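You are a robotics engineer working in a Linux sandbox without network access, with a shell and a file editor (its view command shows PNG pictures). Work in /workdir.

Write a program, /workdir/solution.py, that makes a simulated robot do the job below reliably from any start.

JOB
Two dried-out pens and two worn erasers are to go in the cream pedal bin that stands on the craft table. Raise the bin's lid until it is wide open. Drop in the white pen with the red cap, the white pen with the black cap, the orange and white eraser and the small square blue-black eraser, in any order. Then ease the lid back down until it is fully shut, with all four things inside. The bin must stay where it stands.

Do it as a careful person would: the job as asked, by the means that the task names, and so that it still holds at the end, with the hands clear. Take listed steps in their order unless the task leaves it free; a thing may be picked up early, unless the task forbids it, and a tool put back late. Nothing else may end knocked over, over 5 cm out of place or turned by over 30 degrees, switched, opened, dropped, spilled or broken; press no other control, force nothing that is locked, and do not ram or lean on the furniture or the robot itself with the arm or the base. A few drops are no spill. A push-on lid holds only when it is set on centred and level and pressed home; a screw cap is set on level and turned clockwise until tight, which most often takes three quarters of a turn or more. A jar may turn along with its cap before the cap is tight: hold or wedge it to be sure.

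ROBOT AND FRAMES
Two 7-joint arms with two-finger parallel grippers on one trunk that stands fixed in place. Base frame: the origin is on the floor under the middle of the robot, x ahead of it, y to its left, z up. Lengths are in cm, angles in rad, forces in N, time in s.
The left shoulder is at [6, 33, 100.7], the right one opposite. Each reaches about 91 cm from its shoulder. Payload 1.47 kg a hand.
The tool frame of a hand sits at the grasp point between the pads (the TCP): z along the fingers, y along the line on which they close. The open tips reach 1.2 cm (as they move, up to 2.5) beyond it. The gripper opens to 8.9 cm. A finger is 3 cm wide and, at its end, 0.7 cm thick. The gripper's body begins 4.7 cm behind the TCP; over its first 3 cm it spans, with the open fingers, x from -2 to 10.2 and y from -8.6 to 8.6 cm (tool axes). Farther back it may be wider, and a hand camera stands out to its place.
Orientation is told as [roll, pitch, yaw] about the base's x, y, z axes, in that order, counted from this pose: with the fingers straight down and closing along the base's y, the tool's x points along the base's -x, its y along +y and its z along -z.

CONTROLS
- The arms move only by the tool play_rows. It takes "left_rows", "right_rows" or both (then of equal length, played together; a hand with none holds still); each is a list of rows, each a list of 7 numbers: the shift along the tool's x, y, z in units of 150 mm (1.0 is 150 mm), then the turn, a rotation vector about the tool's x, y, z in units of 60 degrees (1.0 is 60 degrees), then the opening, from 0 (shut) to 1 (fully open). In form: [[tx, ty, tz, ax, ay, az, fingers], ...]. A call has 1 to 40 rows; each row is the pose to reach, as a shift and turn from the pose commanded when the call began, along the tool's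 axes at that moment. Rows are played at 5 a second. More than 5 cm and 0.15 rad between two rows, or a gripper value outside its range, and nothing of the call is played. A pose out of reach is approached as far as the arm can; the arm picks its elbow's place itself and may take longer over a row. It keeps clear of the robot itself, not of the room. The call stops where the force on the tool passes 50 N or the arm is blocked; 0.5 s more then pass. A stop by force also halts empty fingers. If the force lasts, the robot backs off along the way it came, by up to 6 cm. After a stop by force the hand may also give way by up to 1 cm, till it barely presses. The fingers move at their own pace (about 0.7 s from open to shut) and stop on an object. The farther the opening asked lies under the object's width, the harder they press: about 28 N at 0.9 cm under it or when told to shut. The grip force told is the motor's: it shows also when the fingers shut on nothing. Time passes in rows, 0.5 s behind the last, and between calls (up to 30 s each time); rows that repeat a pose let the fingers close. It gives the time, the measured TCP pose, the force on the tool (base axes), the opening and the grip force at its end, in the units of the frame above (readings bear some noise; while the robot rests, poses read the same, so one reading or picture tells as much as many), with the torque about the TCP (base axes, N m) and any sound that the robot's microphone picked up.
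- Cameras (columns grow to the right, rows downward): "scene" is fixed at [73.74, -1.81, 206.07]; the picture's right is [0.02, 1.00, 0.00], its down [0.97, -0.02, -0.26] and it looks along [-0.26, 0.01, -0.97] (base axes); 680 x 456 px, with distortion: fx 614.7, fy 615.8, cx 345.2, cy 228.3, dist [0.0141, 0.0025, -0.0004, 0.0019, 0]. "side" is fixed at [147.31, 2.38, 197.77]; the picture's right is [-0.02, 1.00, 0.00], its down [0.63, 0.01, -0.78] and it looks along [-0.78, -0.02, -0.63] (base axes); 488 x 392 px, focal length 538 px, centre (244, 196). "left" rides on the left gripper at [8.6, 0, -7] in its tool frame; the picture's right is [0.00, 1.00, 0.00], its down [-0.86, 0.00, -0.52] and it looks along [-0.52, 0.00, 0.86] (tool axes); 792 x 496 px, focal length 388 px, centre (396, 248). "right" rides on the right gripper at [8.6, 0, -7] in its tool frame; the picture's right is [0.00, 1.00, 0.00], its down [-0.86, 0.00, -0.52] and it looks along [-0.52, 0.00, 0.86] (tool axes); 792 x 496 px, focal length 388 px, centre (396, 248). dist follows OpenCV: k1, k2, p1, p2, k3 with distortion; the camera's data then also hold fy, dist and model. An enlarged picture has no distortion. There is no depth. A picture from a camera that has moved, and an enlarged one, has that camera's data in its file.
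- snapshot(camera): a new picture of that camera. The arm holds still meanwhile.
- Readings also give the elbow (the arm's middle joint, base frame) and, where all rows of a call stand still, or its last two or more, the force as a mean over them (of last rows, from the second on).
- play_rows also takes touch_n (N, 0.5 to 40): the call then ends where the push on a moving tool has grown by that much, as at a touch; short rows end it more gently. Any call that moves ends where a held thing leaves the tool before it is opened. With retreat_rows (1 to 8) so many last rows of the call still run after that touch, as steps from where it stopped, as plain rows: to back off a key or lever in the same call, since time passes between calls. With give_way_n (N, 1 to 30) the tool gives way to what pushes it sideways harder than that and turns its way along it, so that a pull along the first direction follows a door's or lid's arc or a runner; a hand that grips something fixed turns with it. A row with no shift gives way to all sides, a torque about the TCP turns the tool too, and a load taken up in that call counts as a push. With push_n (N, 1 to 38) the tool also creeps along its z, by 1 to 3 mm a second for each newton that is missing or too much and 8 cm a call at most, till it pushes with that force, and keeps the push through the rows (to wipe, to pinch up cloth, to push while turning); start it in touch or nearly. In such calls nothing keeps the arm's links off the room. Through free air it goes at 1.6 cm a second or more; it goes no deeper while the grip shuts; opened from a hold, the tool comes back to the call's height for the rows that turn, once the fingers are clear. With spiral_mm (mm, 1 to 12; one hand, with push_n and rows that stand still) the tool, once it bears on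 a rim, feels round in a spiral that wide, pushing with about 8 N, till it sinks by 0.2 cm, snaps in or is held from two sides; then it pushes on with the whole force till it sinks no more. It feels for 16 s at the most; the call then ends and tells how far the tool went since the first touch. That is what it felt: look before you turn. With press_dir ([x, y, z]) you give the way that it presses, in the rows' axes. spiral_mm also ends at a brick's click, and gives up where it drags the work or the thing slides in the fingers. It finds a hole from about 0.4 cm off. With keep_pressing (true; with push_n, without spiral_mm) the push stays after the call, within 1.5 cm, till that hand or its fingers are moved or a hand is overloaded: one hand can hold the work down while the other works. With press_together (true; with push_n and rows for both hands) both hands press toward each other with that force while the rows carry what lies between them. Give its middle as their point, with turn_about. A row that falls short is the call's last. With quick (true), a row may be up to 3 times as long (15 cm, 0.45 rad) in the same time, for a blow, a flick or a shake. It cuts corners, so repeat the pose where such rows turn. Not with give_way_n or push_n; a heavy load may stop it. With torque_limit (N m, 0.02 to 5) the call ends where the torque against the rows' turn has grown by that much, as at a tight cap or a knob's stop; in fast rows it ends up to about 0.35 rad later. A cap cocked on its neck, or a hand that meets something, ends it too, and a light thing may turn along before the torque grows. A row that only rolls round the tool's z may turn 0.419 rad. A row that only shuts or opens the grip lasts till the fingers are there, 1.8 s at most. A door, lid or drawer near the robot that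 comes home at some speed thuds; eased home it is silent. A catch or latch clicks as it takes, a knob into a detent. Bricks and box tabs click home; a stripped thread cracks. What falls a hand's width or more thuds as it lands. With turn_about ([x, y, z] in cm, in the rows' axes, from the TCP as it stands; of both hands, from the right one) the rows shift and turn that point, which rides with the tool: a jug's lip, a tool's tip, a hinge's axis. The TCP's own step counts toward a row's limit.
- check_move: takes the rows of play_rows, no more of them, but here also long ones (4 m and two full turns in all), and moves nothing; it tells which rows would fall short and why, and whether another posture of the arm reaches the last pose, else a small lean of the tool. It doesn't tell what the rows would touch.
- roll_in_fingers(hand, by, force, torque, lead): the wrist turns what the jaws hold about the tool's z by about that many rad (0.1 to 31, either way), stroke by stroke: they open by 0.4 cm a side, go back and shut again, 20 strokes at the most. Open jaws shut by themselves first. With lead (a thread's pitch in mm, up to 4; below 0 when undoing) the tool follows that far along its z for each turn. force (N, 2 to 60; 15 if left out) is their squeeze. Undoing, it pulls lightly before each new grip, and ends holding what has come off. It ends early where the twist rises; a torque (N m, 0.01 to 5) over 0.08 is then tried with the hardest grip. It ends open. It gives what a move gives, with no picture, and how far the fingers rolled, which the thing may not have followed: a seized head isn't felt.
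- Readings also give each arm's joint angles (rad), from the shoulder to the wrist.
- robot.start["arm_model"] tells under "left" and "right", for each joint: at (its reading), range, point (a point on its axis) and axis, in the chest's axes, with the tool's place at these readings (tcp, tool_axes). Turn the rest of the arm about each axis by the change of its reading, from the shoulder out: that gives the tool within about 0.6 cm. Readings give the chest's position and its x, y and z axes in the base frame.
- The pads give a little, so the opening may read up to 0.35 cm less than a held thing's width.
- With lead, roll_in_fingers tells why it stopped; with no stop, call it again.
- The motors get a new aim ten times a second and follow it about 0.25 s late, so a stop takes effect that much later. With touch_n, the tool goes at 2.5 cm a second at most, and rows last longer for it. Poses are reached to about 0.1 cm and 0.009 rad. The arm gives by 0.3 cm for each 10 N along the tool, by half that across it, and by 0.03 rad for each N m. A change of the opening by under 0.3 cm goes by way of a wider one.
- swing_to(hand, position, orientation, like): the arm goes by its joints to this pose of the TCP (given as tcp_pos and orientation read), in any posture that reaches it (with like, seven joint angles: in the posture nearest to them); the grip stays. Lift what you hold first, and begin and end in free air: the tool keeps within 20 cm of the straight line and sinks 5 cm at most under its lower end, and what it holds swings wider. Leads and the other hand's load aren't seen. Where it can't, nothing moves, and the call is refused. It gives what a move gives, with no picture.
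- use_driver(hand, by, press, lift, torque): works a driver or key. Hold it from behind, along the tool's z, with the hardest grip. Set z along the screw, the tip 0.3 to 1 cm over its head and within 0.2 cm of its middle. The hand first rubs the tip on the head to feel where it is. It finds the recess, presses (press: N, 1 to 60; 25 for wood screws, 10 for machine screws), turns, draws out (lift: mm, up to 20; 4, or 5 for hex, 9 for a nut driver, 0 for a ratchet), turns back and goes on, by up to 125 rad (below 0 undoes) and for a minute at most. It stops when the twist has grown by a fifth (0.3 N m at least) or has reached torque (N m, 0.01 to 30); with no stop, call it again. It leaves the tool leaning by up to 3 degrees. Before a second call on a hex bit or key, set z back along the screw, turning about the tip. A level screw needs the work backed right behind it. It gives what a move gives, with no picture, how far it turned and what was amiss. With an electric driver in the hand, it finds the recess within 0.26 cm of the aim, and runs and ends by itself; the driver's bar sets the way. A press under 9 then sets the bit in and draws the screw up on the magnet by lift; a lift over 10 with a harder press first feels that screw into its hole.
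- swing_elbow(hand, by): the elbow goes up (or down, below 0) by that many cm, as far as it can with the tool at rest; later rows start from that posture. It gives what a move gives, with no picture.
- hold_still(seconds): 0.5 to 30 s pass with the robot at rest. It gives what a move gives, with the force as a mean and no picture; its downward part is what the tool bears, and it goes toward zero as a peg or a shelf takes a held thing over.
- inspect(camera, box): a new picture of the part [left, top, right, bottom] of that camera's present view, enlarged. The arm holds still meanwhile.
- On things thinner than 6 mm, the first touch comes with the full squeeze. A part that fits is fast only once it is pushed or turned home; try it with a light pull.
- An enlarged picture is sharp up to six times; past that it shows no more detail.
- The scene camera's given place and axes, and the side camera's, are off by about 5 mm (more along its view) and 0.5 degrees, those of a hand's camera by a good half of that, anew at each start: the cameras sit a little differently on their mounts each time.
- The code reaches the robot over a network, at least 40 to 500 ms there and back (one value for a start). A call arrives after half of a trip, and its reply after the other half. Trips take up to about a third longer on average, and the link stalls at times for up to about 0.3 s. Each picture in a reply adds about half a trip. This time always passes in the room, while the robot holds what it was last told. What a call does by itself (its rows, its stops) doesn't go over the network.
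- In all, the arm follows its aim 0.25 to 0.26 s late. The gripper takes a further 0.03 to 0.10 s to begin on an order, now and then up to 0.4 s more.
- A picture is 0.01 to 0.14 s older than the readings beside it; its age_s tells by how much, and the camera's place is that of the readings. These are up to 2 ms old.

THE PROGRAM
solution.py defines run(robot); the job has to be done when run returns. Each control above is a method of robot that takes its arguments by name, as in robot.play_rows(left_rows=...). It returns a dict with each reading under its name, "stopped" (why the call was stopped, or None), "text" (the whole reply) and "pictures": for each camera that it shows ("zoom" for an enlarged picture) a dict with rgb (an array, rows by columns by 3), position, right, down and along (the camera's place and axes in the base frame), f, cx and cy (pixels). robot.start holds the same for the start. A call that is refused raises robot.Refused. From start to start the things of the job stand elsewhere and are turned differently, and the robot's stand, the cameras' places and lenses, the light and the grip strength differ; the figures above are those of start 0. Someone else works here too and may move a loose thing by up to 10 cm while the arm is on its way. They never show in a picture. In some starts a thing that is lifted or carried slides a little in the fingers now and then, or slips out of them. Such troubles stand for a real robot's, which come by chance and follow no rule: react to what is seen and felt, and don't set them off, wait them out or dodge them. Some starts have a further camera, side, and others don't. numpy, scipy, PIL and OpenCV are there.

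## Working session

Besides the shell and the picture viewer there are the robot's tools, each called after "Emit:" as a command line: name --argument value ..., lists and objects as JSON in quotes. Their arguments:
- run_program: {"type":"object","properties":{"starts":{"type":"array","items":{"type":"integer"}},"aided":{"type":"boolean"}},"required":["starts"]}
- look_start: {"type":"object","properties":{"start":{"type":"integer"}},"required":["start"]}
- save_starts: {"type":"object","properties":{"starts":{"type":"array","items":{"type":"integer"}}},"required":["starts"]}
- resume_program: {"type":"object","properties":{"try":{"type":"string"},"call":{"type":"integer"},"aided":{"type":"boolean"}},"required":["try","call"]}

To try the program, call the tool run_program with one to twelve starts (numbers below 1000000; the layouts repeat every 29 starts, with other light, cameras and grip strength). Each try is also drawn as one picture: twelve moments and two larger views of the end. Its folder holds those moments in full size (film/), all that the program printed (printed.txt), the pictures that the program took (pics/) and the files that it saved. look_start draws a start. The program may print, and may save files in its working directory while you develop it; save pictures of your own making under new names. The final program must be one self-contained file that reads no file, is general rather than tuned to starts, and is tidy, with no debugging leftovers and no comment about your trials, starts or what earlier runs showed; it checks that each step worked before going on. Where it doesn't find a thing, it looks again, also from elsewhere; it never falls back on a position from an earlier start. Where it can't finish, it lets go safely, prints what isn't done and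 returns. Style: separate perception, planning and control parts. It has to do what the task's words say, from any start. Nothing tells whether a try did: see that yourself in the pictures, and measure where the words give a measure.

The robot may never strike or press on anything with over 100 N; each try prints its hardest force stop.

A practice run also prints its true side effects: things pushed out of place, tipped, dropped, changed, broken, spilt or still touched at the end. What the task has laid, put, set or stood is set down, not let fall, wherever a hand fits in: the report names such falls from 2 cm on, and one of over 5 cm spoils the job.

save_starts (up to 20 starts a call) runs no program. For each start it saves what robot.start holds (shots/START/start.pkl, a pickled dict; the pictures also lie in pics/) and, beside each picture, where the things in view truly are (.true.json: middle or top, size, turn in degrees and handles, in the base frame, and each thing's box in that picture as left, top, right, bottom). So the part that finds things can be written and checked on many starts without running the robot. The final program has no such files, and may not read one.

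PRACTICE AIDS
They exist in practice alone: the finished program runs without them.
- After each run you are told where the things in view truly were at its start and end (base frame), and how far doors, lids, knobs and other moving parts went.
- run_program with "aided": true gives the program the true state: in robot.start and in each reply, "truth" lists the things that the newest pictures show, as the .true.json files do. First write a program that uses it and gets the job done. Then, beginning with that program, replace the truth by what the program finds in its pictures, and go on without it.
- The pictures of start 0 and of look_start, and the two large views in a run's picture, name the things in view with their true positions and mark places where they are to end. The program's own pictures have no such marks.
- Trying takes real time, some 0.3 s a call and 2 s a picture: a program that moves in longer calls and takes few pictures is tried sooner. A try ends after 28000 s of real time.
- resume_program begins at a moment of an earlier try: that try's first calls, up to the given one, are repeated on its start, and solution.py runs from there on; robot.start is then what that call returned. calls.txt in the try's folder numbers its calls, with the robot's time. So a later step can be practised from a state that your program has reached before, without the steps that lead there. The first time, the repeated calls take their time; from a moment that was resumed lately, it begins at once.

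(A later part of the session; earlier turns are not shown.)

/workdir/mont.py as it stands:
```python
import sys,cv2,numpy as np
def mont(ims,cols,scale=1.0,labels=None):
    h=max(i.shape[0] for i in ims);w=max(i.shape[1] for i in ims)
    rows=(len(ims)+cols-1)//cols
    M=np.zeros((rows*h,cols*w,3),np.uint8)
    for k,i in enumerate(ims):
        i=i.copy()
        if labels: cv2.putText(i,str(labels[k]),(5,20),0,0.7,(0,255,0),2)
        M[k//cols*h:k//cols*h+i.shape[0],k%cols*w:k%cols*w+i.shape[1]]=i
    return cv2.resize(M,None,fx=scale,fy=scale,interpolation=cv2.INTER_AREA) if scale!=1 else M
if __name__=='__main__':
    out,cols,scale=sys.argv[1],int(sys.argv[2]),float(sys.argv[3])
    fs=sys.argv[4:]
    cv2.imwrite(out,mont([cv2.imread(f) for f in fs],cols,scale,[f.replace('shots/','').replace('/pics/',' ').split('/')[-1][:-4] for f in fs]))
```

```bash
cd /workdir && cat src/c_kin.py src/d_plan.py
```

```text
# ======================================================================================
# Planning: arm kinematics, clearances, free paths, and plans for the lid and the things
# ======================================================================================

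class Arm:
    """Kinematics of one arm and a hull of spheres round it, for many postures at once."""

    def __init__(self, start, hand):
        model = start["arm_model"][hand]
        chest, chest_axes = np.array(start["chest position"]), np.array(start["chest axes"]).T
        self.hand = hand
        self.rest = np.array(model["at"])
        self.low, self.high = np.array(model["range"]).T
        self.points = np.array(model["point"]) @ chest_axes.T + chest
        self.axes = unit(model["axis"]) @ chest_axes.T
        self.tcp = chest_axes @ np.array(model["tcp"]) + chest
        self.tool = Rotation.from_matrix(chest_axes @ np.array(model["tool_axes"]).T).as_matrix()
        self.cross = np.array([np.cross(np.eye(3), axis) for axis in self.axes])
        self.link, self.centres, self.radii = self._link_spheres()

    def _link_spheres(self):
        """For each sphere: the joint that carries it, its centre at rest and its radius."""
        shoulder, _, upper, elbow, wrist, _, flange = self.points
        mirror = 1 if self.hand == "right" else -1
        shoulder_side, elbow_side, wrist_side = mirror * self.axes[1], -mirror * self.axes[3], mirror * self.axes[5]
        fore = self.axes[4] * np.sign(self.axes[4] @ (wrist - elbow))
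        along, z = unit(upper - shoulder), self.tool[:, 2]
        spheres = [(0, shoulder - h * UP, 6.6) for h in (7, 14, 21)]
        spheres += [(0, shoulder, 7.0),
                    (1, shoulder + 7 * shoulder_side, 6.2),
                    (1, shoulder + 7 * shoulder_side + 7 * along, 6.2),
                    (1, shoulder + 5 * shoulder_side + 13 * along, 6.2),
                    (1, shoulder + 15 * along, 5.8),
                    (2, shoulder + 22 * along, 5.8),
                    (2, elbow, 6.3),
                    (3, elbow + 6.5 * elbow_side, 5.8),
                    (3, wrist - 29.5 * fore + 6.5 * elbow_side + (elbow - wrist + 34.25 * fore) / 2, 5.8),
                    (3, wrist - 25 * fore + 5 * elbow_side, 5.8),
                    (3, wrist - 23 * fore, 5.2),
                    (3, wrist - 17 * fore, 5.0),
                    (4, wrist - 12 * fore - 1.5 * wrist_side, 5.4),
                    (4, wrist - 6 * fore - 5.5 * wrist_side, 5.0),
                    (4, wrist - 5.5 * wrist_side, 5.0),
                    (5, wrist, 5.4),
                    (5, flange - 11.5 * z, 5.0),
                    (5, flange - 7 * z, 4.7),
                    (5, flange - 3 * z, 4.6)]
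        link, centres, radii = zip(*spheres)
        return np.array(link), np.array(centres), np.array(radii)

    def _chain(self, q):
        """Rotation and shift of every link from its place at rest: (7, N, 3, 3), (7, N, 3)."""
        change = np.atleast_2d(q) - self.rest
        rotation, shift = np.eye(3), np.zeros(3)
        rotations, shifts = [], []
        for point, cross, angle in zip(self.points, self.cross, change.T[:, :, None, None]):
            on_axis = rotation @ point + shift
            rotation = rotation @ (np.eye(3) + np.sin(angle) * cross + (1 - np.cos(angle)) * (cross @ cross))
            shift = on_axis - rotation @ point
            rotations.append(rotation)
            shifts.append(shift)
        return np.array(rotations), np.array(shifts)

    def pose(self, q):
        """TCP positions (N, 3) and tool axes (N, 3, 3)."""
        rotations, shifts = self._chain(q)
        return rotations[6] @ self.tcp + shifts[6], rotations[6] @ self.tool

    def jacobian(self, q):
        """The pose, and its Jacobian (N, 6, 7) in m and rad."""
        rotations, shifts = self._chain(q)
        tcp = rotations[6] @ self.tcp + shifts[6]
        points = (rotations @ self.points[:, None, :, None])[..., 0] + shifts
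        axes = (rotations @ self.axes[:, None, :, None])[..., 0]
        columns = np.concatenate([np.cross(axes, tcp - points) / 100, axes], -1)
        return tcp, rotations[6] @ self.tool, columns.transpose(1, 2, 0)

    def solve(self, q, position, axes, steps=40, margin=None):
        """Least joint motion from the postures q to the poses; with `margin`, within the ranges."""
        q = np.array(np.atleast_2d(q), float)
        for step in range(steps + 1):
            tcp, tool, jacobian = self.jacobian(q)
            error = np.hstack([(position - tcp) / 100, turn_vector(axes @ tool.transpose(0, 2, 1))])
            reached = np.abs(error).max(1) < 5e-4
            if step == steps or reached.all():
                return q, reached
            across = jacobian.transpose(0, 2, 1)
            change = (across @ np.linalg.solve(jacobian @ across + 1e-4 * np.eye(6), error[..., None]))[..., 0]
            q += change / np.maximum(1, np.abs(change).max(1, keepdims=True) / 0.4)
            if margin is not None:
                q = np.clip(q, self.low + margin, self.high - margin)

    def range_left(self, q):
        return np.minimum(q - self.low, self.high - q).min(-1)

    def agility(self, q):
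        """Zero where the arm is stretched or otherwise cannot move the tool every way."""
        jacobian = self.jacobian(q)[2]
        return np.sqrt(np.abs(np.linalg.eigvalsh(jacobian @ jacobian.transpose(0, 2, 1))[:, 0]))

    def elbow(self, q):
        """The elbow's height, and how far that is under the top of its circle round the arm's line."""
        rotations, shifts = self._chain(q)
        elbow, wrist = (rotations[i] @ self.points[i] + shifts[i] - self.points[0] for i in (3, 4))
        line = unit(wrist)
        spoke = elbow - line * (elbow * line).sum(1, keepdims=True)
        top = np.linalg.norm(spoke, axis=1) * np.linalg.norm(line[:, :2], axis=1)
        return elbow[:, 2] + self.points[0, 2], top - spoke[:, 2]

    def spheres(self, q, hand):
        """Centres (N, S, 3) and radii (S) of the links' spheres, followed by those of `hand`."""
        rotations, shifts = self._chain(q)
        link = np.r_[self.link, np.full(len(hand), 6)]
        rest = np.vstack([self.centres, self.tcp + hand[:, :3] @ self.tool.T])
        centres = np.empty((rotations.shape[1], len(link), 3))
        for joint in range(7):
            on = link == joint
            centres[:, on] = rest[on] @ rotations[joint].transpose(0, 2, 1) + shifts[joint][:, None]
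        return centres, np.r_[self.radii, hand[:, 3]]


def hand_spheres(opening, load=None, fingers=True):
    """Rows of x, y, z, radius in the tool's axes: the gripper, its camera and what it holds."""
    half, tip = opening / 2, tip_reach(opening)
    rows = [(0, 0, -14.0, 4.2), (8.9, 0, -7.8, 2.4), (5.5, 0, -10.8, 1.7), (-4.2, 0, -9.2, 1.9), (-4.2, 0, -11.2, 1.9)]
    for side in (-1, 1):
        rows += [(0, side * 1.8, -10.5, 3.6), (0, side * 2.0, -7.0, 2.8), (0, side * 3.8, -17.0, 2.0),
                 (0, side * (half * 0.7 + 3.4), tip - 8.0, 2.3), (0, side * (half + 1.3), tip - 5.3, 1.8)]
    if fingers:
        for side, x, (back, radius) in product((-1, 1), (-1, 1), ((0.45, 0.55), (1.8, 0.8), (3.3, 1.0))):
            rows.append((x * (FINGER_HALF_WIDTH - 0.7 * radius), side * (half + 0.7 * radius), tip - back, radius))
    return np.array(rows, float) if load is None else np.vstack([rows, load])


SAFE_Z = TABLE_Z + 17.0   # over all that stands on the table, except the bin
TABLE_FRONT = 22.0        # the table begins no nearer than this
SIDE_LIMIT = 72.0         # the arms stay this near to the robot's middle, clear of the walls
MAST = np.array([-8.0, 0.0])
MAST_HEAD = np.array([-7.0, 0.0, 154.0])
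RANGE_MARGIN = 0.12
TRAVEL_CLEARANCE = 2.5
ELBOW_STRAY = 0.45        # the most that a joint may stray from the planned path


def corner_distance(*excess):
    """Signed distance to a body, from how far a point lies outside each pair of its faces."""
    outside = np.sqrt(sum(np.maximum(e, 0) ** 2 for e in excess))
    return outside + np.minimum(np.maximum.reduce(excess), 0)


def box_distance(points, low, high):
    return corner_distance(*(np.maximum(a - points[..., i], points[..., i] - b)
                             for i, (a, b) in enumerate(zip(low, high))))


def bin_distance(bin_, points):
    """Distance to the bin's wall, pedal, lid and tab."""
    local = (points - bin_.foot) @ bin_.axes
    radius = np.hypot(local[..., 0], local[..., 1])
    wall = corner_distance(np.abs(radius - BIN_RADIUS + 0.6) - 0.6, points[..., 2] - RIM_Z)
    pedal = box_distance(local, (BIN_RADIUS - 1, -PEDAL_HALF_WIDTH, 0),
                         (PEDAL_END, PEDAL_HALF_WIDTH, PEDAL_Z - TABLE_Z))
    local = (points - bin_.hinge) @ bin_.lid_axes() - [BIN_RADIUS, 0, 0]
    beyond, height = np.hypot(local[..., 0], local[..., 1]) - BIN_RADIUS, local[..., 2]
    lid = np.maximum(corner_distance(beyond, np.abs(height - LID_HEIGHT / 2) - LID_HEIGHT / 2),
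                     (beyond + height - 1.5) / np.sqrt(2))
    tab = box_distance(local, (BIN_RADIUS - 1, -TAB_HALF_WIDTH, -0.1), (TAB_END, TAB_HALF_WIDTH, 0.5))
    return np.minimum.reduce([wall, pedal, lid, tab])


def sphere_gaps(centres, radii, others, other_radii):
    """Gaps (N, S, T) between the spheres (N, S, 3) and the spheres (T, 3) or (N, T, 3)."""
    squares = ((centres ** 2).sum(-1)[..., None] + (others ** 2).sum(-1)[..., None, :]
               - 2 * centres @ np.swapaxes(others, -1, -2))
    return np.sqrt(np.maximum(squares, 0)) - radii[:, None] - other_radii


@dataclass(frozen=True)
class Space:
    """What one arm has to keep clear of, and the shape of its hand meanwhile."""
    arm: Arm
    bin: Bin
    other_arm: tuple              # centres and radii
    hand: np.ndarray              # as from hand_spheres
    hand_floor: float = SAFE_Z    # the hand stays above this height

    def clearance(self, q):
        """Least gap to anything, for each posture."""
        centres, radii = self.arm.spheres(q, self.hand)
        link = np.r_[self.arm.link, np.full(len(self.hand), 6)]
        own = [sphere_gaps(centres[:, far], radii[far], centres[:, near], radii[near]).min((1, 2))
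               for far, near in ((link >= 4, link <= 1), (link == 6, (link == 2) | (link == 3)))]
        centres, radii, link = centres[:, link > 0], radii[link > 0], link[link > 0]
        floor = np.select([link == 6, link == 5], [self.hand_floor, min(SAFE_Z, self.hand_floor + 14)], SAFE_Z)
        gaps = np.minimum.reduce([
            bin_distance(self.bin, centres),
            corner_distance(TABLE_FRONT - centres[..., 0], centres[..., 2] - floor) + TRAVEL_CLEARANCE,
            centres[..., 2] - np.minimum(floor, TABLE_Z + 6.0) + TRAVEL_CLEARANCE,
            SIDE_LIMIT - np.abs(centres[..., 1]) + TRAVEL_CLEARANCE,
            np.linalg.norm(centres[..., :2] - MAST, axis=-1) - 5.0,
            np.linalg.norm(centres - MAST_HEAD, axis=-1) - 12.0]) - radii
        other = sphere_gaps(centres, radii, *self.other_arm).min((1, 2)) - 1.0
        return np.minimum.reduce([gaps.min(1), other, own[0] + 0.5, own[1] + 1.5])


def posture_cost(arm, q, now):
    """Prefers little joint motion, and postures with the elbow high and room left in every joint."""
    weights = np.array([1.0, 1.5, 1.0, 1.0, 0.7, 0.7, 0.4])
    return (np.linalg.norm((q - now) * weights, axis=-1) + 6 * np.maximum(0, 0.45 - arm.range_left(q))
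            + 0.1 * np.maximum(0, arm.elbow(q)[1] - 4.0))


def postures_for(arm, now, positions, axes, rng, tries):
    """Postures that reach the poses, from varied first guesses, and the index of each one's pose."""
    index = np.repeat(np.arange(len(positions)), tries)
    spread = np.tile(np.linspace(0.0, 1.4, tries), len(positions))[:, None]
    guesses = np.where(rng.random((len(index), 1)) < 0.5, now, arm.rest)
    guesses = guesses + spread * rng.normal(size=guesses.shape)
    guesses[:, 6] = rng.uniform(-2.5, 2.5, len(index))
    margin = RANGE_MARGIN + 0.1
    guesses = np.clip(guesses, arm.low + margin, arm.high - margin)
    q, reached = arm.solve(guesses, positions[index], axes[index], steps=30, margin=margin)
    return q[reached], index[reached]


def track(arm, q, positions, axes):
    """One step of a row move as the arm would make it; also whether it goes well."""
    after, reached = arm.solve(q, positions, axes, steps=4)
    return after, reached & (np.abs(after - q).max(1) < 0.35) & (arm.range_left(after) > RANGE_MARGIN)


def joint_line(start, goal, step=0.04):
    count = int(np.abs(goal - start).max() / step) + 2
    return np.linspace(start, goal, count)


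def plan_travel(space, start, goal, rng, keep=None):
    """Closely spaced postures on a clear way from start to goal, or None. `keep` vets postures too."""
    corners = plan_corners(space, start, goal, rng, keep)
    return corners and list(np.vstack([joint_line(a, b)[1:] for a, b in zip(corners, corners[1:])]))


def plan_corners(space, start, goal, rng, keep):
    """Corners of a clear path by the joints, found by growing a random tree from either end."""
    arm, ends = space.arm, np.array([start, goal])
    gap_at_ends, agility_at_ends = space.clearance(ends), arm.agility(ends)

    def free(a, b):
        line = joint_line(a, b)
        from_ends = np.linalg.norm(line[:, None] - ends, axis=-1)
        gap = np.minimum(TRAVEL_CLEARANCE, (gap_at_ends - 0.3 + 2.0 * from_ends).min(1))
        agility = np.minimum(0.05, (0.7 * agility_at_ends + 0.02 * from_ends).min(1))
        return ((arm.agility(line) >= agility).all() and (space.clearance(line) >= gap).all()
                and (keep is None or keep(line).all()))

    if free(start, goal):
        return [start, goal]
    trees = [([start], [None]), ([goal], [None])]
    for attempt in range(900):
        (nodes, parents), (far_nodes, far_parents) = trees[attempt % 2], trees[1 - attempt % 2]
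        aim = start + rng.random() * (goal - start) + rng.normal(size=7) * (0.3 + attempt / 600)
        aim = np.clip(aim, arm.low + RANGE_MARGIN, arm.high - RANGE_MARGIN)
        near = int(np.linalg.norm(np.array(nodes) - aim, axis=1).argmin())
        step = aim - nodes[near]
        new = nodes[near] + step * min(1.0, rng.uniform(0.2, 1.0) / np.linalg.norm(step))
        if not free(nodes[near], new):
            continue
        nodes.append(new)
        parents.append(near)
        meet = int(np.linalg.norm(np.array(far_nodes) - new, axis=1).argmin())
        if free(new, far_nodes[meet]):
            path = branch(nodes, parents, len(nodes) - 1)[::-1] + branch(far_nodes, far_parents, meet)
            return shorten(path if attempt % 2 == 0 else path[::-1], free, rng)
    return None


def branch(nodes, parents, index):
    """The nodes from this one back to the tree's root."""
    path = []
    while index is not None:
        path.append(nodes[index])
        index = parents[index]
    return path


def shorten(path, free, rng):
    """Drops needless corners and draws the others toward the straight way."""
    for _ in range(40):
        if len(path) == 2:
            break
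        i = rng.integers(1, len(path) - 1)
        before, after = path[i - 1], path[i + 1]
        drawn = path[i] + rng.uniform(0.2, 0.7) * ((before + after) / 2 - path[i]) * (rng.random(7) < 0.6)
        if free(before, after):
            del path[i]
        elif free(before, drawn) and free(drawn, after):
            path[i] = drawn
    return path


def stretch_by_rows(space, q, path):
    """How many postures of the path the arm can follow by its tool poses alone.

    The arm places its elbow itself, so it strays from the path and has to be set right at times."""
    arm, path, followed = space.arm, np.array(path), []
    for position, axes in zip(*arm.pose(path)):
        q, _ = arm.solve(q, position, axes, steps=4)
        followed.append(q[0])
    followed = np.array(followed)
    sound = ((np.abs(followed - path).max(1) < ELBOW_STRAY)
             & (arm.range_left(followed) > np.minimum(RANGE_MARGIN, arm.range_left(path)) - 0.06)
             & (space.clearance(followed) > np.minimum(1.5, space.clearance(path) - 0.8)))
    return len(path) if sound.all() else int(sound.argmin())


# ---- The lid ---------------------------------------------------------------------------
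# The fingers are set loosely round the tab, as a fork: they guide the lid but cannot drag the
# bin. A fork's shape is (azimuth, slant): how far round from the tab's front the hand comes,
# with the side as its sign, and how far it points out of the lid's plane.

FORK_PLAY = 0.9           # of the tab between the fingers
FORK_BITE = 2.2           # how far the fingers reach past the tab's side edge
FORK_LID_GAP = 0.55       # between the fingers and the lid's edge
FORK_BACK_OFF = 7.0       # from the tab, where the hand comes and goes
LID_STATIONS = ([(LID_OPEN, FORK_BACK_OFF), (LID_OPEN, FORK_BACK_OFF / 2)]
                + [(angle, 0.0) for angle in np.linspace(LID_OPEN, 0, 19)]
                + [(0.0, FORK_BACK_OFF / 2), (0.0, FORK_BACK_OFF)])
NO_WAY = 100.0


def usable_shapes(shapes, side):
    """The nearest shapes from this side in which both fingers have a good hold of the tab."""
    azimuth = np.clip(shapes[:, 0] * side, np.radians(25), np.radians(118))
    most = np.interp(azimuth, np.radians([50, 70, 85]), np.radians([0, 15, 42]))
    return np.column_stack([azimuth * side, np.clip(shapes[:, 1], -most, most)])


def fork_opening(slant):
    return (FORK_BITE * np.tan(np.abs(slant)) + TAB_THICKNESS + FORK_PLAY) / np.cos(slant)


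def fork_poses(bin_, shapes, angle, back=0.0):
    """Tool poses of forks (N, 2) round the tab at this angle of the lid, or drawn `back` from it."""
    azimuth, slant = np.atleast_2d(shapes).T
    side, opening = np.sign(azimuth)[:, None], fork_opening(slant)
    level = -heading(azimuth)
    outward = side * heading(azimuth - np.pi / 2)
    z = level * np.cos(slant)[:, None] + UP * np.sin(slant)[:, None]
    lead = (opening / 2 * np.sin(np.abs(slant)))[:, None]
    tips = lead * level + np.column_stack([0 * slant, (TAB_HALF_WIDTH - FORK_BITE) * np.sin(azimuth),
                                           TAB_RISE + FORK_BITE / 2 * np.tan(slant)])
    ahead = lead + FINGER_THICKNESS * np.sin(np.abs(slant))[:, None]
    inner_edge = ((tips + ahead * level - FINGER_HALF_WIDTH * outward)[:, None]
                  - np.linspace(0, 8, 17)[:, None] * level[:, None])
    clear = np.sqrt((BIN_RADIUS + FORK_LID_GAP) ** 2 - inner_edge[..., 1] ** 2)
    tips[:, 0] += (clear - inner_edge[..., 0]).max(1) + BIN_RADIUS + 0.2 * back
    lid = bin_.lid_axes(angle)
    positions = bin_.hinge + (tips - (tip_reach(opening)[:, None] + back) * z) @ lid.T
    return positions, lid @ np.stack([outward, np.cross(z, outward), z], -1)


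@dataclass(frozen=True)
class LidPlan:
    cost: float
    hand: str
    shut_shape: np.ndarray
    open_shape: np.ndarray
    posture: np.ndarray   # beside the tab, before the fingers go round it

    def shape(self, angle):
        return self.shut_shape + np.clip(angle / LID_OPEN, 0, 1) * (self.open_shape - self.shut_shape)

    def pose(self, bin_, angle, back=0.0):
        positions, axes = fork_poses(bin_, self.shape(angle), angle, back)
        return positions[0], axes[0]

    def opening(self, angle):
        return float(fork_opening(self.shape(angle)[1]))


def rate_lid_ways(space, now, raising, at_top, shut_shapes, open_shapes):
    """Follows each way down the arc. Gives its cost and the posture that it begins in."""
    arm, hand = space.arm, hand_spheres(3.0, fingers=False)
    q, alive = at_top.copy(), np.arange(len(at_top))
    cost, worst = np.zeros(len(q)), np.full((len(q), 3), np.inf)
    for passed, (angle, back) in enumerate(LID_STATIONS):
        shapes = shut_shapes[alive] + angle / LID_OPEN * (open_shapes[alive] - shut_shapes[alive])
        here, good = track(arm, q[alive], *fork_poses(space.bin, shapes, angle, back))
        gap = replace(space, bin=replace(space.bin, lid=angle), hand=hand).clearance(here)
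        q[alive] = here
        worst[alive] = np.minimum(worst[alive], np.column_stack([gap, arm.range_left(here), arm.agility(here)]))
        good &= (worst[alive, 0] > 0.4) & (worst[alive, 2] > 0.025)
        cost[alive[~good]] = NO_WAY + 3 * (len(LID_STATIONS) - passed)
        alive = alive[good]
        if not len(alive):
            break
    first = q if raising else at_top
    cost += (0.3 * posture_cost(arm, first, now) + 5 * shut_shapes[:, 1] ** 2 + 4 * open_shapes[:, 1] ** 2
             + np.abs(open_shapes - shut_shapes).sum(1) + np.maximum(0, [1.3, 0.4, 0.07] - worst) @ [4, 10, 60])
    return cost, first


def plan_lid(space, now, raising, rng):
    """Ways for this arm to guide the lid through its whole arc, the best first.

    Random ways are rated, and the best ones are varied and rated again for a few rounds."""
    arm, plans = space.arm, []

    def random_shapes(side):
        return usable_shapes(rng.normal([1.55, 0.0], [0.45, 0.4], (len(side), 2))
                             * np.column_stack([side, np.ones(len(side))]), side)

    shapes = random_shapes(np.repeat([-1, 1], 200))
    q, index = postures_for(arm, now, *fork_poses(space.bin, shapes, *LID_STATIONS[0]), rng, tries=5)
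    if not len(q):
        return []
    draws = rng.integers(len(q), size=1200)
    q, open_shapes = q[draws], shapes[index[draws]]
    shut_shapes = random_shapes(np.sign(open_shapes[:, 0]))
    for _ in range(7):
        cost, first = rate_lid_ways(space, now, raising, q, shut_shapes, open_shapes)
        order = np.argsort(cost)[:40]
        plans += [LidPlan(cost[i], arm.hand, shut_shapes[i], open_shapes[i], first[i])
                  for i in order if cost[i] < NO_WAY]
        if cost.min() < 1.5:
            break
        parents = np.repeat(order, 8)
        spread = np.tile(np.linspace(0, 1, 8), len(order))[:, None]
        side = np.sign(open_shapes[parents, 0])
        shut_shapes = usable_shapes(shut_shapes[parents] + 0.25 * spread * rng.normal(size=(len(side), 2)), side)
        open_shapes = usable_shapes(open_shapes[parents] + 0.12 * spread * rng.normal(size=(len(side), 2)), side)
        q, _ = arm.solve(q[parents] + 0.35 * spread * rng.normal(size=(len(side), 7)),
                         *fork_poses(space.bin, open_shapes, *LID_STATIONS[0]), steps=15, margin=RANGE_MARGIN + 0.1)
    return sorted(plans, key=lambda plan: plan.cost)
```

```bash
cd /workdir && cat src/e_plan2.py src/f_ctl.py
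```

```text
# ---- Picking and dropping --------------------------------------------------------------

GRASP_SPARE = 2.4         # the fingers come down this much wider than the thing
TIP_HEIGHT = 0.15         # of the lowest finger corner over the table
LOOK_BACK = 9.0           # from the grasp, where the hand takes its last look
DROP_BACK = 9.0           # from the drop, where the hand comes and goes


@dataclass(frozen=True)
class Grasp:
    """A way to take a thing, told relative to the thing so that it can follow a new sighting."""
    width: float
    shift: np.ndarray     # of the TCP from the thing's middle, in the thing's axes
    axes: np.ndarray      # of the tool, in the thing's axes
    cost: float

    @property
    def opening(self):
        return min(FULL_OPENING, self.width + GRASP_SPARE)

    @property
    def entry_back(self):
        """How far back along the fingers the hand is over everything on the table."""
        return (SAFE_Z - TABLE_Z + 1.0) / -self.axes[2, 2]

    def pose(self, thing, back=0.0):
        spin = turn(UP * thing.yaw)
        return thing.middle + spin @ (self.shift - back * self.axes[:, 2]), spin @ self.axes

    def load(self, thing):
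        """The thing's spheres in the tool's axes."""
        position, axes = self.pose(thing)
        spheres = thing.spheres()
        return np.column_stack([(spheres[:, :3] - position) @ axes, spheres[:, 3]])


def grasps_of(kind):
    """Upright and leaning grasps across the thing, or along it where the fingers open that far."""
    sides = [(0.0, kind.width, 0.0)]
    if not kind.is_pen:
        sides.append((np.pi / 2, kind.length, 0.3 * (kind.length - kind.width)))
    shifts = (0.0, -2.5, 2.5) if kind.is_pen else (0.0,)
    rolls = (0.0, -0.18, 0.18) if kind.is_pen else (0.0, -0.1, 0.1)
    grasps = []
    for (spin, width, extra), flip, pitch, roll, along in product(
            sides, (0.0, np.pi), np.radians([0, -12, 12, -25, 25, -38, 38]), rolls, shifts):
        if roll and width > 3.0:
            continue
        axes = turn(UP * (spin + flip)) @ FINGERS_DOWN @ turn([0, pitch, 0]) @ turn([roll, 0, 0])
        reach = tip_reach(max(width - 0.3, 1.8))
        corners = np.array(list(product((-FINGER_HALF_WIDTH, FINGER_HALF_WIDTH),
                                        (-width / 2 - FINGER_THICKNESS, width / 2 + FINGER_THICKNESS), (reach,))))
        height = TIP_HEIGHT - (corners @ axes[2]).min()
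        pad = np.array(list(product(np.linspace(-1.4, 1.4, 15), (0.0,), reach - np.linspace(0, 2, 11)))) @ axes.T
        touch = pad[pad[:, 2] + height < kind.height * 0.8].mean(0)
        shift = np.array([along - touch[0], -touch[1], height - kind.height / 2])
        grasps.append(Grasp(width, shift, axes, extra + 6 * pitch ** 2 + 25 * abs(roll) + 0.5 * abs(along)))
    return grasps


def clutter_cost(grasp, thing, clutter):
    """How much the low parts of the hand would stand over other things, given as points on the table."""
    if not len(clutter):
        return 0.0
    position, axes = grasp.pose(thing)
    hand = hand_spheres(grasp.opening)
    centres = position + hand[:, :3] @ axes.T
    beside = np.linalg.norm(centres[:, None, :2] - clutter, axis=-1).min(1) - hand[:, 3]
    weight = np.interp(centres[:, 2] - hand[:, 3] - TABLE_Z, [1.5, 3.0, 6.0, 10.0], [12.0, 5.0, 2.0, 0.0])
    return float((weight * np.clip(1.0 - beside, 0, 1.5)).max())


@dataclass(frozen=True)
class PickPlan:
    cost: float
    hand: str
    grasp: Grasp
    posture: np.ndarray   # at the entry, over the thing


def rate_approach(space, q, grasps, thing, backs):
    """Follows the grasps through these distances (steps, N) from the thing; inf where that fails."""
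    arm = space.arm
    positions, axes = (np.array(part) for part in zip(*(grasp.pose(thing) for grasp in grasps)))
    openings = np.array([grasp.opening for grasp in grasps])
    worst, sound = np.full((len(q), 3), np.inf), np.ones(len(q), bool)
    for back in backs:
        q, good = track(arm, q, positions - np.reshape(back, (-1, 1)) * axes[:, :, 2], axes)
        gap = np.empty(len(q))
        for opening in set(openings):
            low = replace(space, hand=hand_spheres(opening), hand_floor=TABLE_Z - 1.0)
            gap[openings == opening] = low.clearance(q[openings == opening])
        worst = np.minimum(worst, np.column_stack([gap, arm.range_left(q), arm.agility(q)]))
        sound &= good
    cost = np.maximum(0, [2.0, 0.35, 0.06] - worst) @ [4, 10, 60]
    return np.where(sound & (worst[:, 0] > 0.5) & (worst[:, 2] > 0.025), cost, np.inf)


def plan_pick(space, now, thing, clutter, rng):
    """Ways for this arm to take the thing, the best first."""
    arm, grasps = space.arm, grasps_of(thing.kind)
    entries = (np.array(part) for part in zip(*(grasp.pose(thing, grasp.entry_back) for grasp in grasps)))
    q, index = postures_for(arm, now, *entries, rng, tries=max(8, 900 // len(grasps)))
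    if not len(q):
        return []
    own = np.array([grasp.cost + clutter_cost(grasp, thing, clutter) for grasp in grasps])
    chosen = [grasps[i] for i in index]
    backs = np.linspace(1, 0, 7)[:, None] * [grasp.entry_back for grasp in chosen]
    cost = rate_approach(space, q, chosen, thing, backs) + own[index] + 0.5 * posture_cost(arm, q, now)
    return [PickPlan(cost[i], arm.hand, chosen[i], q[i]) for i in np.argsort(cost)[:40] if np.isfinite(cost[i])]


@dataclass(frozen=True)
class DropPlan:
    cost: float
    entry: np.ndarray     # TCP over the bin
    position: np.ndarray  # TCP in the bin's mouth
    axes: np.ndarray
    posture: np.ndarray   # at the entry


def plan_drop(space, now, load, rng, count=500):
    """Ways for this arm to hold its load well inside the bin's mouth, the best first."""
    arm, bin_ = space.arm, space.bin
    toward = np.arctan2(*(bin_.foot - arm.points[0])[1::-1]) + rng.normal(0, 0.7, count)
    lean = rng.uniform(0, 1.25, count)
    axes = (turn(heading(toward - np.pi / 2) * lean[:, None]) @ FINGERS_DOWN
            @ turn(UP * rng.uniform(-np.pi, np.pi, (count, 1))))
    height = rng.uniform(-7, 0, count) + 6 * np.maximum(0, lean - 0.6)
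    middles = bin_.foot + UP * (RIM_Z - TABLE_Z + height[:, None]) + heading(bin_.yaw) * rng.uniform(0, 2.5, (count, 1))
    positions = middles - axes @ load[:, :3].mean(0)
    entries = positions + DROP_BACK * unit(UP - axes[:, :, 2])
    q, index = postures_for(arm, now, entries, axes, rng, tries=3)
    if not len(q):
        return []
    at_entry, worst, sound = q, np.full((len(q), 3), np.inf), np.ones(len(q), bool)
    for share in np.linspace(0, 1, 4):
        q, good = track(arm, q, entries[index] + share * (positions - entries)[index], axes[index])
        worst = np.minimum(worst, np.column_stack([space.clearance(q), arm.range_left(q), arm.agility(q)]))
        sound &= good
    cost = (0.6 * posture_cost(arm, at_entry, now) + 0.15 * (height[index] + 7) + lean[index] ** 2
            + np.maximum(0, [3.0, 0.3, 0.05] - worst) @ [1.5, 10, 60])
    cost[~sound | (worst[:, 0] < 1.2) | (worst[:, 2] < 0.025)] = np.inf
    return [DropPlan(cost[i], entries[index[i]], positions[index[i]], axes[index[i]], at_entry[i])
            for i in np.argsort(cost)[:40] if np.isfinite(cost[i])]


# ---- Looking and parking ---------------------------------------------------------------

def plan_look(space, now, target, distances, rng, around=None, steepness=(0.6, 1.45)):
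    """Postures, the best first, in which the hand's camera faces the target past its fingers.

    `around` is the direction from the target in which the camera should stand."""
    count, arm = 300, space.arm
    if around is None:
        around = np.arctan2(*(arm.points[0] - target)[1::-1])
    off = rng.normal(0, 0.8, count)
    steep = rng.uniform(*steepness, count)[:, None]
    sights = -heading(around + off) * np.cos(steep) - UP * np.sin(steep)
    places = target - sights * rng.uniform(*distances, (count, 1))
    sight_in_tool = turn([0, 0.12, 0]) @ HAND_CAMERA_ALONG
    in_tool = tool_axes(sight_in_tool, np.array([1.0, 0, 0]))
    axes = np.array([tool_axes(sight, rng.normal(size=3)) @ in_tool.T for sight in sights])
    q, index = postures_for(arm, now, places - axes @ HAND_CAMERA_PLACE, axes, rng, tries=2)
    if not len(q):
        return []
    centres, radii = arm.spheres(q, space.hand)
    on_line = places[index, None] + np.linspace(0.15, 0.9, 6)[:, None] * (target - places[index])[:, None]
    links = len(arm.link)
    unseen = sphere_gaps(on_line, np.full(6, 3.0), centres[:, :links], radii[:links]).min((1, 2)) < 0
    unseen |= bin_distance(space.bin, on_line).min(1) < 0.3
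    cost = 0.5 * posture_cost(arm, q, now) + 2 * off[index] ** 2
    cost[unseen | (space.clearance(q) < 4.0)] = np.inf
    return [q[i] for i in np.argsort(cost)[:20] if np.isfinite(cost[i])]


def parking_posture(space):
    """The rest posture, turned outward at the shoulder till it is well clear of the open lid."""
    arm = space.arm
    outward = np.sign(arm.axes[0, 2] * arm.points[0, 1]) * np.eye(7)[0]
    postures = arm.rest + np.outer([0.35, 0.6, 0.85], outward)
    gaps = replace(space, bin=replace(space.bin, lid=LID_OPEN)).clearance(postures)
    return postures[int(np.minimum(gaps, 5.0).argmax())]


# ======================================================================================
# Control: moving the arms, and the steps of the job
# ======================================================================================

ROW_SHIFT, ROW_TURN = 15.0, np.radians(60.0)
MOST_ROWS = 40


class Driver:
    """Moves the arms to poses in the base frame and keeps the latest readings."""

    def __init__(self, robot):
        self.robot = robot
        self.readings = dict(robot.start)
        self.arms = {hand: Arm(robot.start, hand) for hand in HANDS}
        self.aim = {hand: self.pose(hand) for hand in HANDS}
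        self.asked_opening = dict.fromkeys(HANDS, FULL_OPENING)

    def pose(self, hand):
        axes = Rotation.from_euler("xyz", self.readings[hand + "_orientation"]).as_matrix() @ FINGERS_DOWN
        return np.array(self.readings[hand + "_tcp_pos"]), axes

    def joints(self, hand):
        return np.array(self.readings[hand + "_joint angles"])

    def opening(self, hand):
        return self.readings[hand + "_gripper_width"]

    def look(self, camera):
        return View(camera, self.robot.snapshot(camera=camera)["pictures"][camera])

    def _arrived(self, hand, reply, position, axes):
        """Takes in a move's reply, and tells whether the tool is where it was sent."""
        self.readings.update(reply)
        now = self.pose(hand)
        arrived = (not reply["stopped"] and np.linalg.norm(now[0] - position) < 0.5
                   and np.linalg.norm(turn_vector(now[1].T @ axes)) < 0.035)
        self.aim[hand] = (position, axes) if arrived else now
        return arrived

    def play(self, hand, poses, openings=None, touch=None):
        """Plays one row for each pose. False where the move was stopped or fell short."""
        openings = np.broadcast_to(self.asked_opening[hand] if openings is None else openings, len(poses))
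        options = {} if touch is None else {"touch_n": touch}
        for first in range(0, len(poses), MOST_ROWS):
            part = list(zip(poses, openings))[first:first + MOST_ROWS]
            origin, frame = self.aim[hand]
            rows = [[*((position - origin) @ frame / ROW_SHIFT), *(turn_vector(frame.T @ axes) / ROW_TURN),
                     np.clip(opening / FULL_OPENING, 0, 1)] for (position, axes), opening in part]
            reply = self.robot.play_rows(**{hand + "_rows": np.array(rows).tolist()}, **options)
            self.asked_opening[hand] = part[-1][1]
            if not self._arrived(hand, reply, *part[-1][0]):
                return False
        return True

    def line(self, hand, position, axes, step=2.5, touch=None):
        """A straight move that starts and ends gently."""
        origin, frame = self.aim[hand]
        spin = turn_vector(frame.T @ axes)
        count = int(1.6 * max(np.linalg.norm(position - origin) / step, np.linalg.norm(spin) / 0.12)) + 1
        shares = (1 - np.cos(np.linspace(0, np.pi, count + 1)[1:])) / 2
        return self.play(hand, [(origin + s * (position - origin), frame @ turn(s * spin)) for s in shares], touch=touch)

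    def grip(self, hand, opening, rows=3):
        return self.play(hand, [self.aim[hand]] * rows, opening)

    def glide(self, hand, postures):
        """Leads the tool through the poses of these closely spaced postures, starting and ending gently."""
        arm, postures = self.arms[hand], np.vstack([self.joints(hand), postures])
        positions, axes = arm.pose(postures)
        rows = np.maximum(np.linalg.norm(np.diff(positions, axis=0), axis=1) / 4.0,
                          np.linalg.norm(turn_vector(axes[1:] @ axes[:-1].transpose(0, 2, 1)), axis=1) / 0.125)
        marks = np.r_[0, np.cumsum(rows + 0.05)]
        count = int(marks[-1]) + 3
        speeds = np.minimum(1.0, 0.35 * np.minimum(np.arange(count) + 1, count - np.arange(count)))
        stops = marks[-1] * np.cumsum(speeds) / speeds.sum()
        stations = np.column_stack([np.interp(stops, marks, joint) for joint in postures.T])
        return self.play(hand, list(zip(*arm.pose(stations))))

    def set_elbow(self, hand, posture):
        """Takes the arm toward this posture while the tool stays in place."""
        arm, aim = self.arms[hand], self.aim[hand]
        if np.abs(self.joints(hand) - posture).max() < 0.07:
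            return
        heights, droops = arm.elbow([self.joints(hand), posture])
        try:
            if droops.max() > 2.0 and abs(heights[1] - heights[0]) > 0.8:
                reply = self.robot.swing_elbow(hand=hand, by=float(heights[1] - heights[0]))
            else:
                reply = self.robot.swing_to(hand=hand, position=self.readings[hand + "_tcp_pos"],
                                            orientation=self.readings[hand + "_orientation"], like=posture.tolist())
                aim = self.pose(hand)
        except self.robot.Refused:
            return
        self._arrived(hand, reply, *aim)
```

```bash
cd /workdir && cat dev/job_aided.py; cat dev/lib.py dev/data.py
```

```text
import pickle, time
class View:
    def __init__(s,name,p): s.name=name; s.p=p
NAMES={'pen with the red cap':'red fine liner','pen with the black cap':'black fine liner','orange and white eraser':'eraser','blue-black eraser':'navy eraser block'}
class Job:
    def __init__(self, robot):
        self.robot=robot; self.driver=Driver(robot); self.rng=np.random.default_rng(0); self.T={}; self.load=dict.fromkeys(HANDS); self.data=[]; self.stat=[]
        self.note(robot.start)
        for c,p in robot.start['pictures'].items(): self.data.append(('start',c,p,dict(self.T)))
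        l=self.T['pedal bin lid']; h=np.array(l['handles'][0]); p=np.array(l['pivot']); c=self.T['pedal bin']['centre']
        self.bin=Bin(c[0],c[1],np.arctan2(*(h-p)[1::-1]))
    def note(self,r): self.T.update({t['name']:t for t in r['truth']})
    def snap(self,c,tag):
        r=self.robot.snapshot(camera=c); self.note(r); self.data.append((tag,c,r['pictures'][c],dict(self.T),{k:v for k,v in self.driver.readings.items() if k.startswith(HANDS)}))
    def tiles(self):
        H,W=self.robot.start['pictures']['scene']['rgb'].shape[:2]
        for l,t in product((0,W*.45),(0,H*.45)):
            r=self.robot.inspect(camera='scene',box=[int(l),int(t),int(l+W*.55),int(t+H*.55)]); self.note(r); self.data.append(('tile','zoom',r['pictures']['zoom'],dict(self.T),{k:v for k,v in self.driver.readings.items() if k.startswith(HANDS)}))
    def space(self,hand,opening=None,parked=False):
        d=self.driver; o=HANDS[hand=='left']
        C,r=d.arms[o].spheres(parking_posture(self.space(o)) if parked else d.joints(o),hand_spheres(d.opening(o)))
        return Space(d.arms[hand],self.bin,(C[0],r),hand_spheres(opening or d.opening(hand),self.load[hand]))
    def travel(self,hand,goal,keep=None):
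        d=self.driver
        for _ in range(3):
            sp=self.space(hand); path=plan_travel(sp,d.joints(hand),goal,self.rng,keep)
            if path is None: print('NO path'); return False
            while path:
                n=stretch_by_rows(sp,d.joints(hand),path)
                if not n: print('STUCK',hand,d.joints(hand),path[0].round(2)); break
                if not d.glide(hand,path[:n]): print('GLIDE',hand,d.joints(hand),path[n-1].round(2),d.readings['stopped'],d.pose(hand)[0]-d.arms[hand].pose(path[n-1])[0]); break
                q0=d.joints(hand); d.set_elbow(hand,path[n-1]); e=np.abs(d.joints(hand)-path[n-1]).max()
                self.stat.append((n,np.abs(q0-path[n-1]).max(),e))
                if e>.2 or np.abs(q0-path[n-1]).max()>.6: print('ELBOW',hand,q0.round(2),path[n-1].round(2),d.joints(hand).round(2),d.arms[hand].elbow([q0,path[n-1]])[1].round(1))
                path=path[n:]
            if np.abs(d.joints(hand)-goal).max()<.25 and not path: return True
        return False
    def park(self,hand):
        q=parking_posture(self.space(hand))
        if np.abs(q-self.driver.joints(hand)).max()>.1: assert self.travel(hand,q)
    def lid(self,raising):
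        d=self.driver
        plans=sorted((p for h in HANDS for p in plan_lid(self.space(h),d.joints(h),raising,self.rng)),key=lambda p:p.cost)
        p=plans[0]; h=p.hand; print('lid',h,'%.1f'%p.cost,np.degrees(p.shut_shape).round(),np.degrees(p.open_shape).round(),d.arms[h].elbow(p.posture)[1].round(1))
        if raising:
            tab=self.bin.hinge+26*heading(self.bin.yaw)
            for k in range(2):
                for q in plan_look(self.space(h),d.joints(h),tab-heading(self.bin.yaw)*5+UP*5,(24,32),self.rng,around=self.bin.yaw+(-.8,.8)[k],steepness=(1.0,1.5))[:3]:
                    if self.travel(h,q): self.snap(h,'tab'); break
        a0,a1=(0,LID_OPEN) if raising else (LID_OPEN,0)
        d.grip(h,p.opening(a0)+1.5)
        p=next(x for x in plans[:6] if x.hand==h and self.travel(h,x.posture))
        d.line(h,*p.pose(self.bin,a0,FORK_BACK_OFF)); self.snap(h,'fork')
        if not d.line(h,*p.pose(self.bin,a0),touch=4): print('IN',d.readings['stopped'])
        d.grip(h,p.opening(a0))
        A=a0+(a1-a0)*(1-np.cos(np.linspace(0,np.pi,41)[1:]))/2
        for part in np.array_split(A,8):
            ok=d.play(h,[p.pose(self.bin,a) for a in part],[p.opening(a) for a in part],touch=12)
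            if not ok: print(d.readings['text'][-500:])
            if not ok or np.abs(d.readings[h+'_contact_force']).max()>4: print('LIDARC',ok,'%.1f'%np.degrees(part[-1]),[t['now'] for t in d.readings['truth'] if t['name']=='pedal bin lid'],d.readings[h+'_contact_force'],'%.2f %.2f'%(d.opening(h),p.opening(part[-1])),'%.2f'%np.linalg.norm(d.pose(h)[0]-p.pose(self.bin,part[-1])[0]),d.joints(h).round(1))
        d.grip(h,p.opening(a1)+1.5)
        if not d.line(h,*p.pose(self.bin,a1,FORK_BACK_OFF),touch=4): print('OUT',d.readings['stopped'])
        self.bin=replace(self.bin,lid=a1); self.park(h); self.snap('scene','after'); 
        if raising: self.tiles()
        print('lid',self.T['pedal bin lid']['now'],self.T['pedal bin']['centre'],self.T['pedal bin']['yaw'])
    def thing(self,k):
        t=self.T[NAMES[k.name]]
        if k.is_pen:
            cap=self.T.get(NAMES[k.name]+' cap'); c=np.array(t['centre'])
            yaw=np.pi/2 if cap is None else np.arctan2(*(np.array(cap['centre'])-c)[1::-1])
            return Thing(k,*(c+.35*heading(yaw))[:2],yaw)
        return Thing(k,*t['centre'][:2],np.radians(t['yaw']))
    def put(self,k):
        d=self.driver; t=self.thing(k); ways=[]
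        for h in HANDS:
            P=plan_pick(self.space(h,parked=True),d.joints(h),t,[],self.rng)
            if P:
                D=plan_drop(replace(self.space(h,parked=True),hand=hand_spheres(P[0].grasp.opening,P[0].grasp.load(t))),P[0].posture,P[0].grasp.load(t),self.rng)
                if D: ways.append((P[0].cost+D[0].cost,P[0],D[0].cost))
        _,p,dc=min(ways,key=lambda w:w[0]); h=p.hand; g=p.grasp
        print(k.name[-9:],h,'%.1f %.1f %.1f'%(p.cost,g.cost,dc),end='; ')
        self.park(HANDS[h=='left']); d.grip(h,g.opening); assert self.travel(h,p.posture)
        self.snap(h,'entry'); d.line(h,*g.pose(t,LOOK_BACK)); self.snap(h,'look'); t2=self.thing(k)
        if np.linalg.norm(t2.middle-t.middle)>1.2:
            print('MOVED',t.middle,t2.middle); d.line(h,*g.pose(t,g.entry_back)); return False
        t=t2; d.line(h,*g.pose(t,2)); ok=d.line(h,*g.pose(t),touch=6); d.grip(h,max(0,g.width-1.1),4)
        if not ok: print(' GRIP',ok,d.opening(h),d.readings[h+'_grasp_force'],d.readings[h+'_contact_force'],d.pose(h)[0]-g.pose(t)[0])
        self.load[h]=g.load(t)
        ok=d.line(h,*g.pose(t,g.entry_back)); w=d.opening(h)
        held=lambda: d.opening(h)>max(0,g.width-1.1)+.4
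        if not held(): self.load[h]=None; print('LOST',d.readings['text'][-300:]); d.grip(h,g.opening); d.line(h,*g.pose(t,g.entry_back)); self.snap(h,'lost'); self.snap('scene','lost'); return False
        D=plan_drop(replace(self.space(h,g.opening)),d.joints(h),self.load[h],self.rng)[0]
        ok=self.travel(h,D.posture) and d.line(h,D.position,D.axes)
        if not ok or abs(w-d.opening(h))>.15: print(' AT',ok,w,d.opening(h),d.readings['stopped'])
        self.snap(h,'held')
        if not held(): self.load[h]=None; print('LOST',d.readings['text'][-300:]); self.snap('scene','lost'); self.park(h); self.snap('scene','lost'); return False
        d.grip(h,g.opening,5); self.load[h]=None; 
        if 'thud' not in d.readings['text']: print(' SILENT')
        d.line(h,D.entry,D.axes); self.last=h
        return True
def run(robot):
    j=Job(robot)
    try:
        for h in HANDS: j.park(h)
        j.snap('scene','parked')
        if 'side' in robot.start['pictures']: j.snap('side','parked')
        j.lid(True)
        for k in KINDS:
            for _ in range(4):
                if j.put(k): break
        for h in HANDS: j.park(h)
        j.lid(False)
    finally:
        for e in j.data:
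            e[2]['rgb']=cv2.imencode('.png',e[2]['rgb'])[1]
        pickle.dump(j.data,open('data.pkl','wb')); print('cpu %.0f'%time.process_time(),len(j.stat),sum(x[1]>.1 for x in j.stat))
import sys,os; sys.path.insert(0,'/workdir/dev'); sys.path.insert(0,'/workdir')
import glob
exec(''.join(open(f).read() for f in sorted(glob.glob('/workdir/src/[a-e]*.py'))))
from data import *
from mont import mont
def robot_spheres(R):
    rows=[]
    for h in HANDS:
        C,r=Arm(R,h).spheres(np.array(R[h+'_joint angles']),hand_spheres(R[h+'_gripper_width'])); rows.append(np.c_[C[0],r])
    return np.vstack(rows)
def mkview(p,R): return View(p,robot_spheres(R))
def wrap(a,p=2*np.pi): return (a+p/2)%p-p/2
NAMES={'pen with the red cap':'red fine liner','pen with the black cap':'black fine liner','orange and white eraser':'eraser','blue-black eraser':'navy eraser block'}
def true_thing(k,T):
    t=T.get(NAMES[k.name])
    if t is None or t['centre'][2]>77.2 or np.hypot(*(np.array(t['centre'])-T['pedal bin']['centre'])[:2])<12: return None
    if k.is_pen:
        cap=T.get(NAMES[k.name]+' cap'); c=np.array(t['centre'])
        yaw=np.pi/2 if cap is None else np.arctan2(*(np.array(cap['centre'])-c)[1::-1])
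        return Thing(k,*(c+.35*heading(yaw))[:2],yaw)
    return Thing(k,*t['centre'][:2],np.radians(t['yaw']))
def tool(R,h): return np.array(R[h+'_tcp_pos']),Rotation.from_euler('xyz',R[h+'_orientation']).as_matrix()@FINGERS_DOWN
@functools.lru_cache(None)
def cam_err(s,h):
    st=shot(s)[0]; return camera_error(mkview(st['pictures'][h],st),*tool(st,h))[0]
def calview(s,c,p,R):
    v=mkview(p,R)
    if c in HANDS: v.position=v.position+tool(R,c)[1]@cam_err(s,c)
    return v
def show(col): return (np.exp(col)-4).clip(0,255).astype(np.uint8)[:,:,::-1]
def all_views(tags=('start','tile','entry','look','after','tab'),starts=range(40),runs=RUNS):
    """yields id, tag, camera, view, truth, bin"""
    if 'start' in tags:
        for s in starts:
            st,T=shot(s)
            for c in st['pictures']: yield f's{s}','start',c,calview(s,c,st['pictures'][c],st),T,Bin(*bin_of(T))
    for r in runs:
        s=int(r.split('start')[1])
        for e in entries(r,[t for t in tags if t!='start'] or ['none']):
            yield r,e[0],e[1],calview(s,e[1],e[2],e[4]),e[3],Bin(*bin_of(e[3]),np.radians(e[3]['pedal bin lid']['now']))
"""Labelled pictures for development: (id, tag, camera, picture, truth-by-name, readings, start-dict)."""
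import pickle,glob,json,cv2,numpy as np,os,functools
def shot(s):
    st=pickle.load(open(f'/workdir/shots/{s}/start.pkl','rb')); T={}
    for f in glob.glob(f'/workdir/shots/{s}/pics/*.true.json'):
        for t in json.load(open(f))['things']: T[t['name']]=t
    return st,T
def entries(run,tags=None):
    D=pickle.load(open(f'/workdir/runs/{run}/data.pkl','rb')); out=[]
    s=int(run.split('start')[1]); st=shot(s)[0] if os.path.exists(f'/workdir/shots/{s}') else shot(s%29)[0]
    for e in D:
        if tags and e[0] not in tags: continue
        if e[2]['rgb'].ndim<3: e[2]['rgb']=cv2.imdecode(e[2]['rgb'],1)
        R=dict(st); 
        if len(e)>4: R.update(e[4])
        out.append((e[0],e[1],e[2],e[3],R))
    return out
RUNS=['018_start0','018_start10','018_start17','018_start19','018_start22','018_start5','018_start6','018_start9','017_start16','017_start3','014_start26','008_start27']
def bin_of(T):
    l=T['pedal bin lid']; h=np.array(l['handles'][0]); p=np.array(l['pivot']); c=T['pedal bin']['centre']
    return c[0],c[1],np.arctan2(*((h if l['now']<5 else np.array(c))-p)[1::-1])
```

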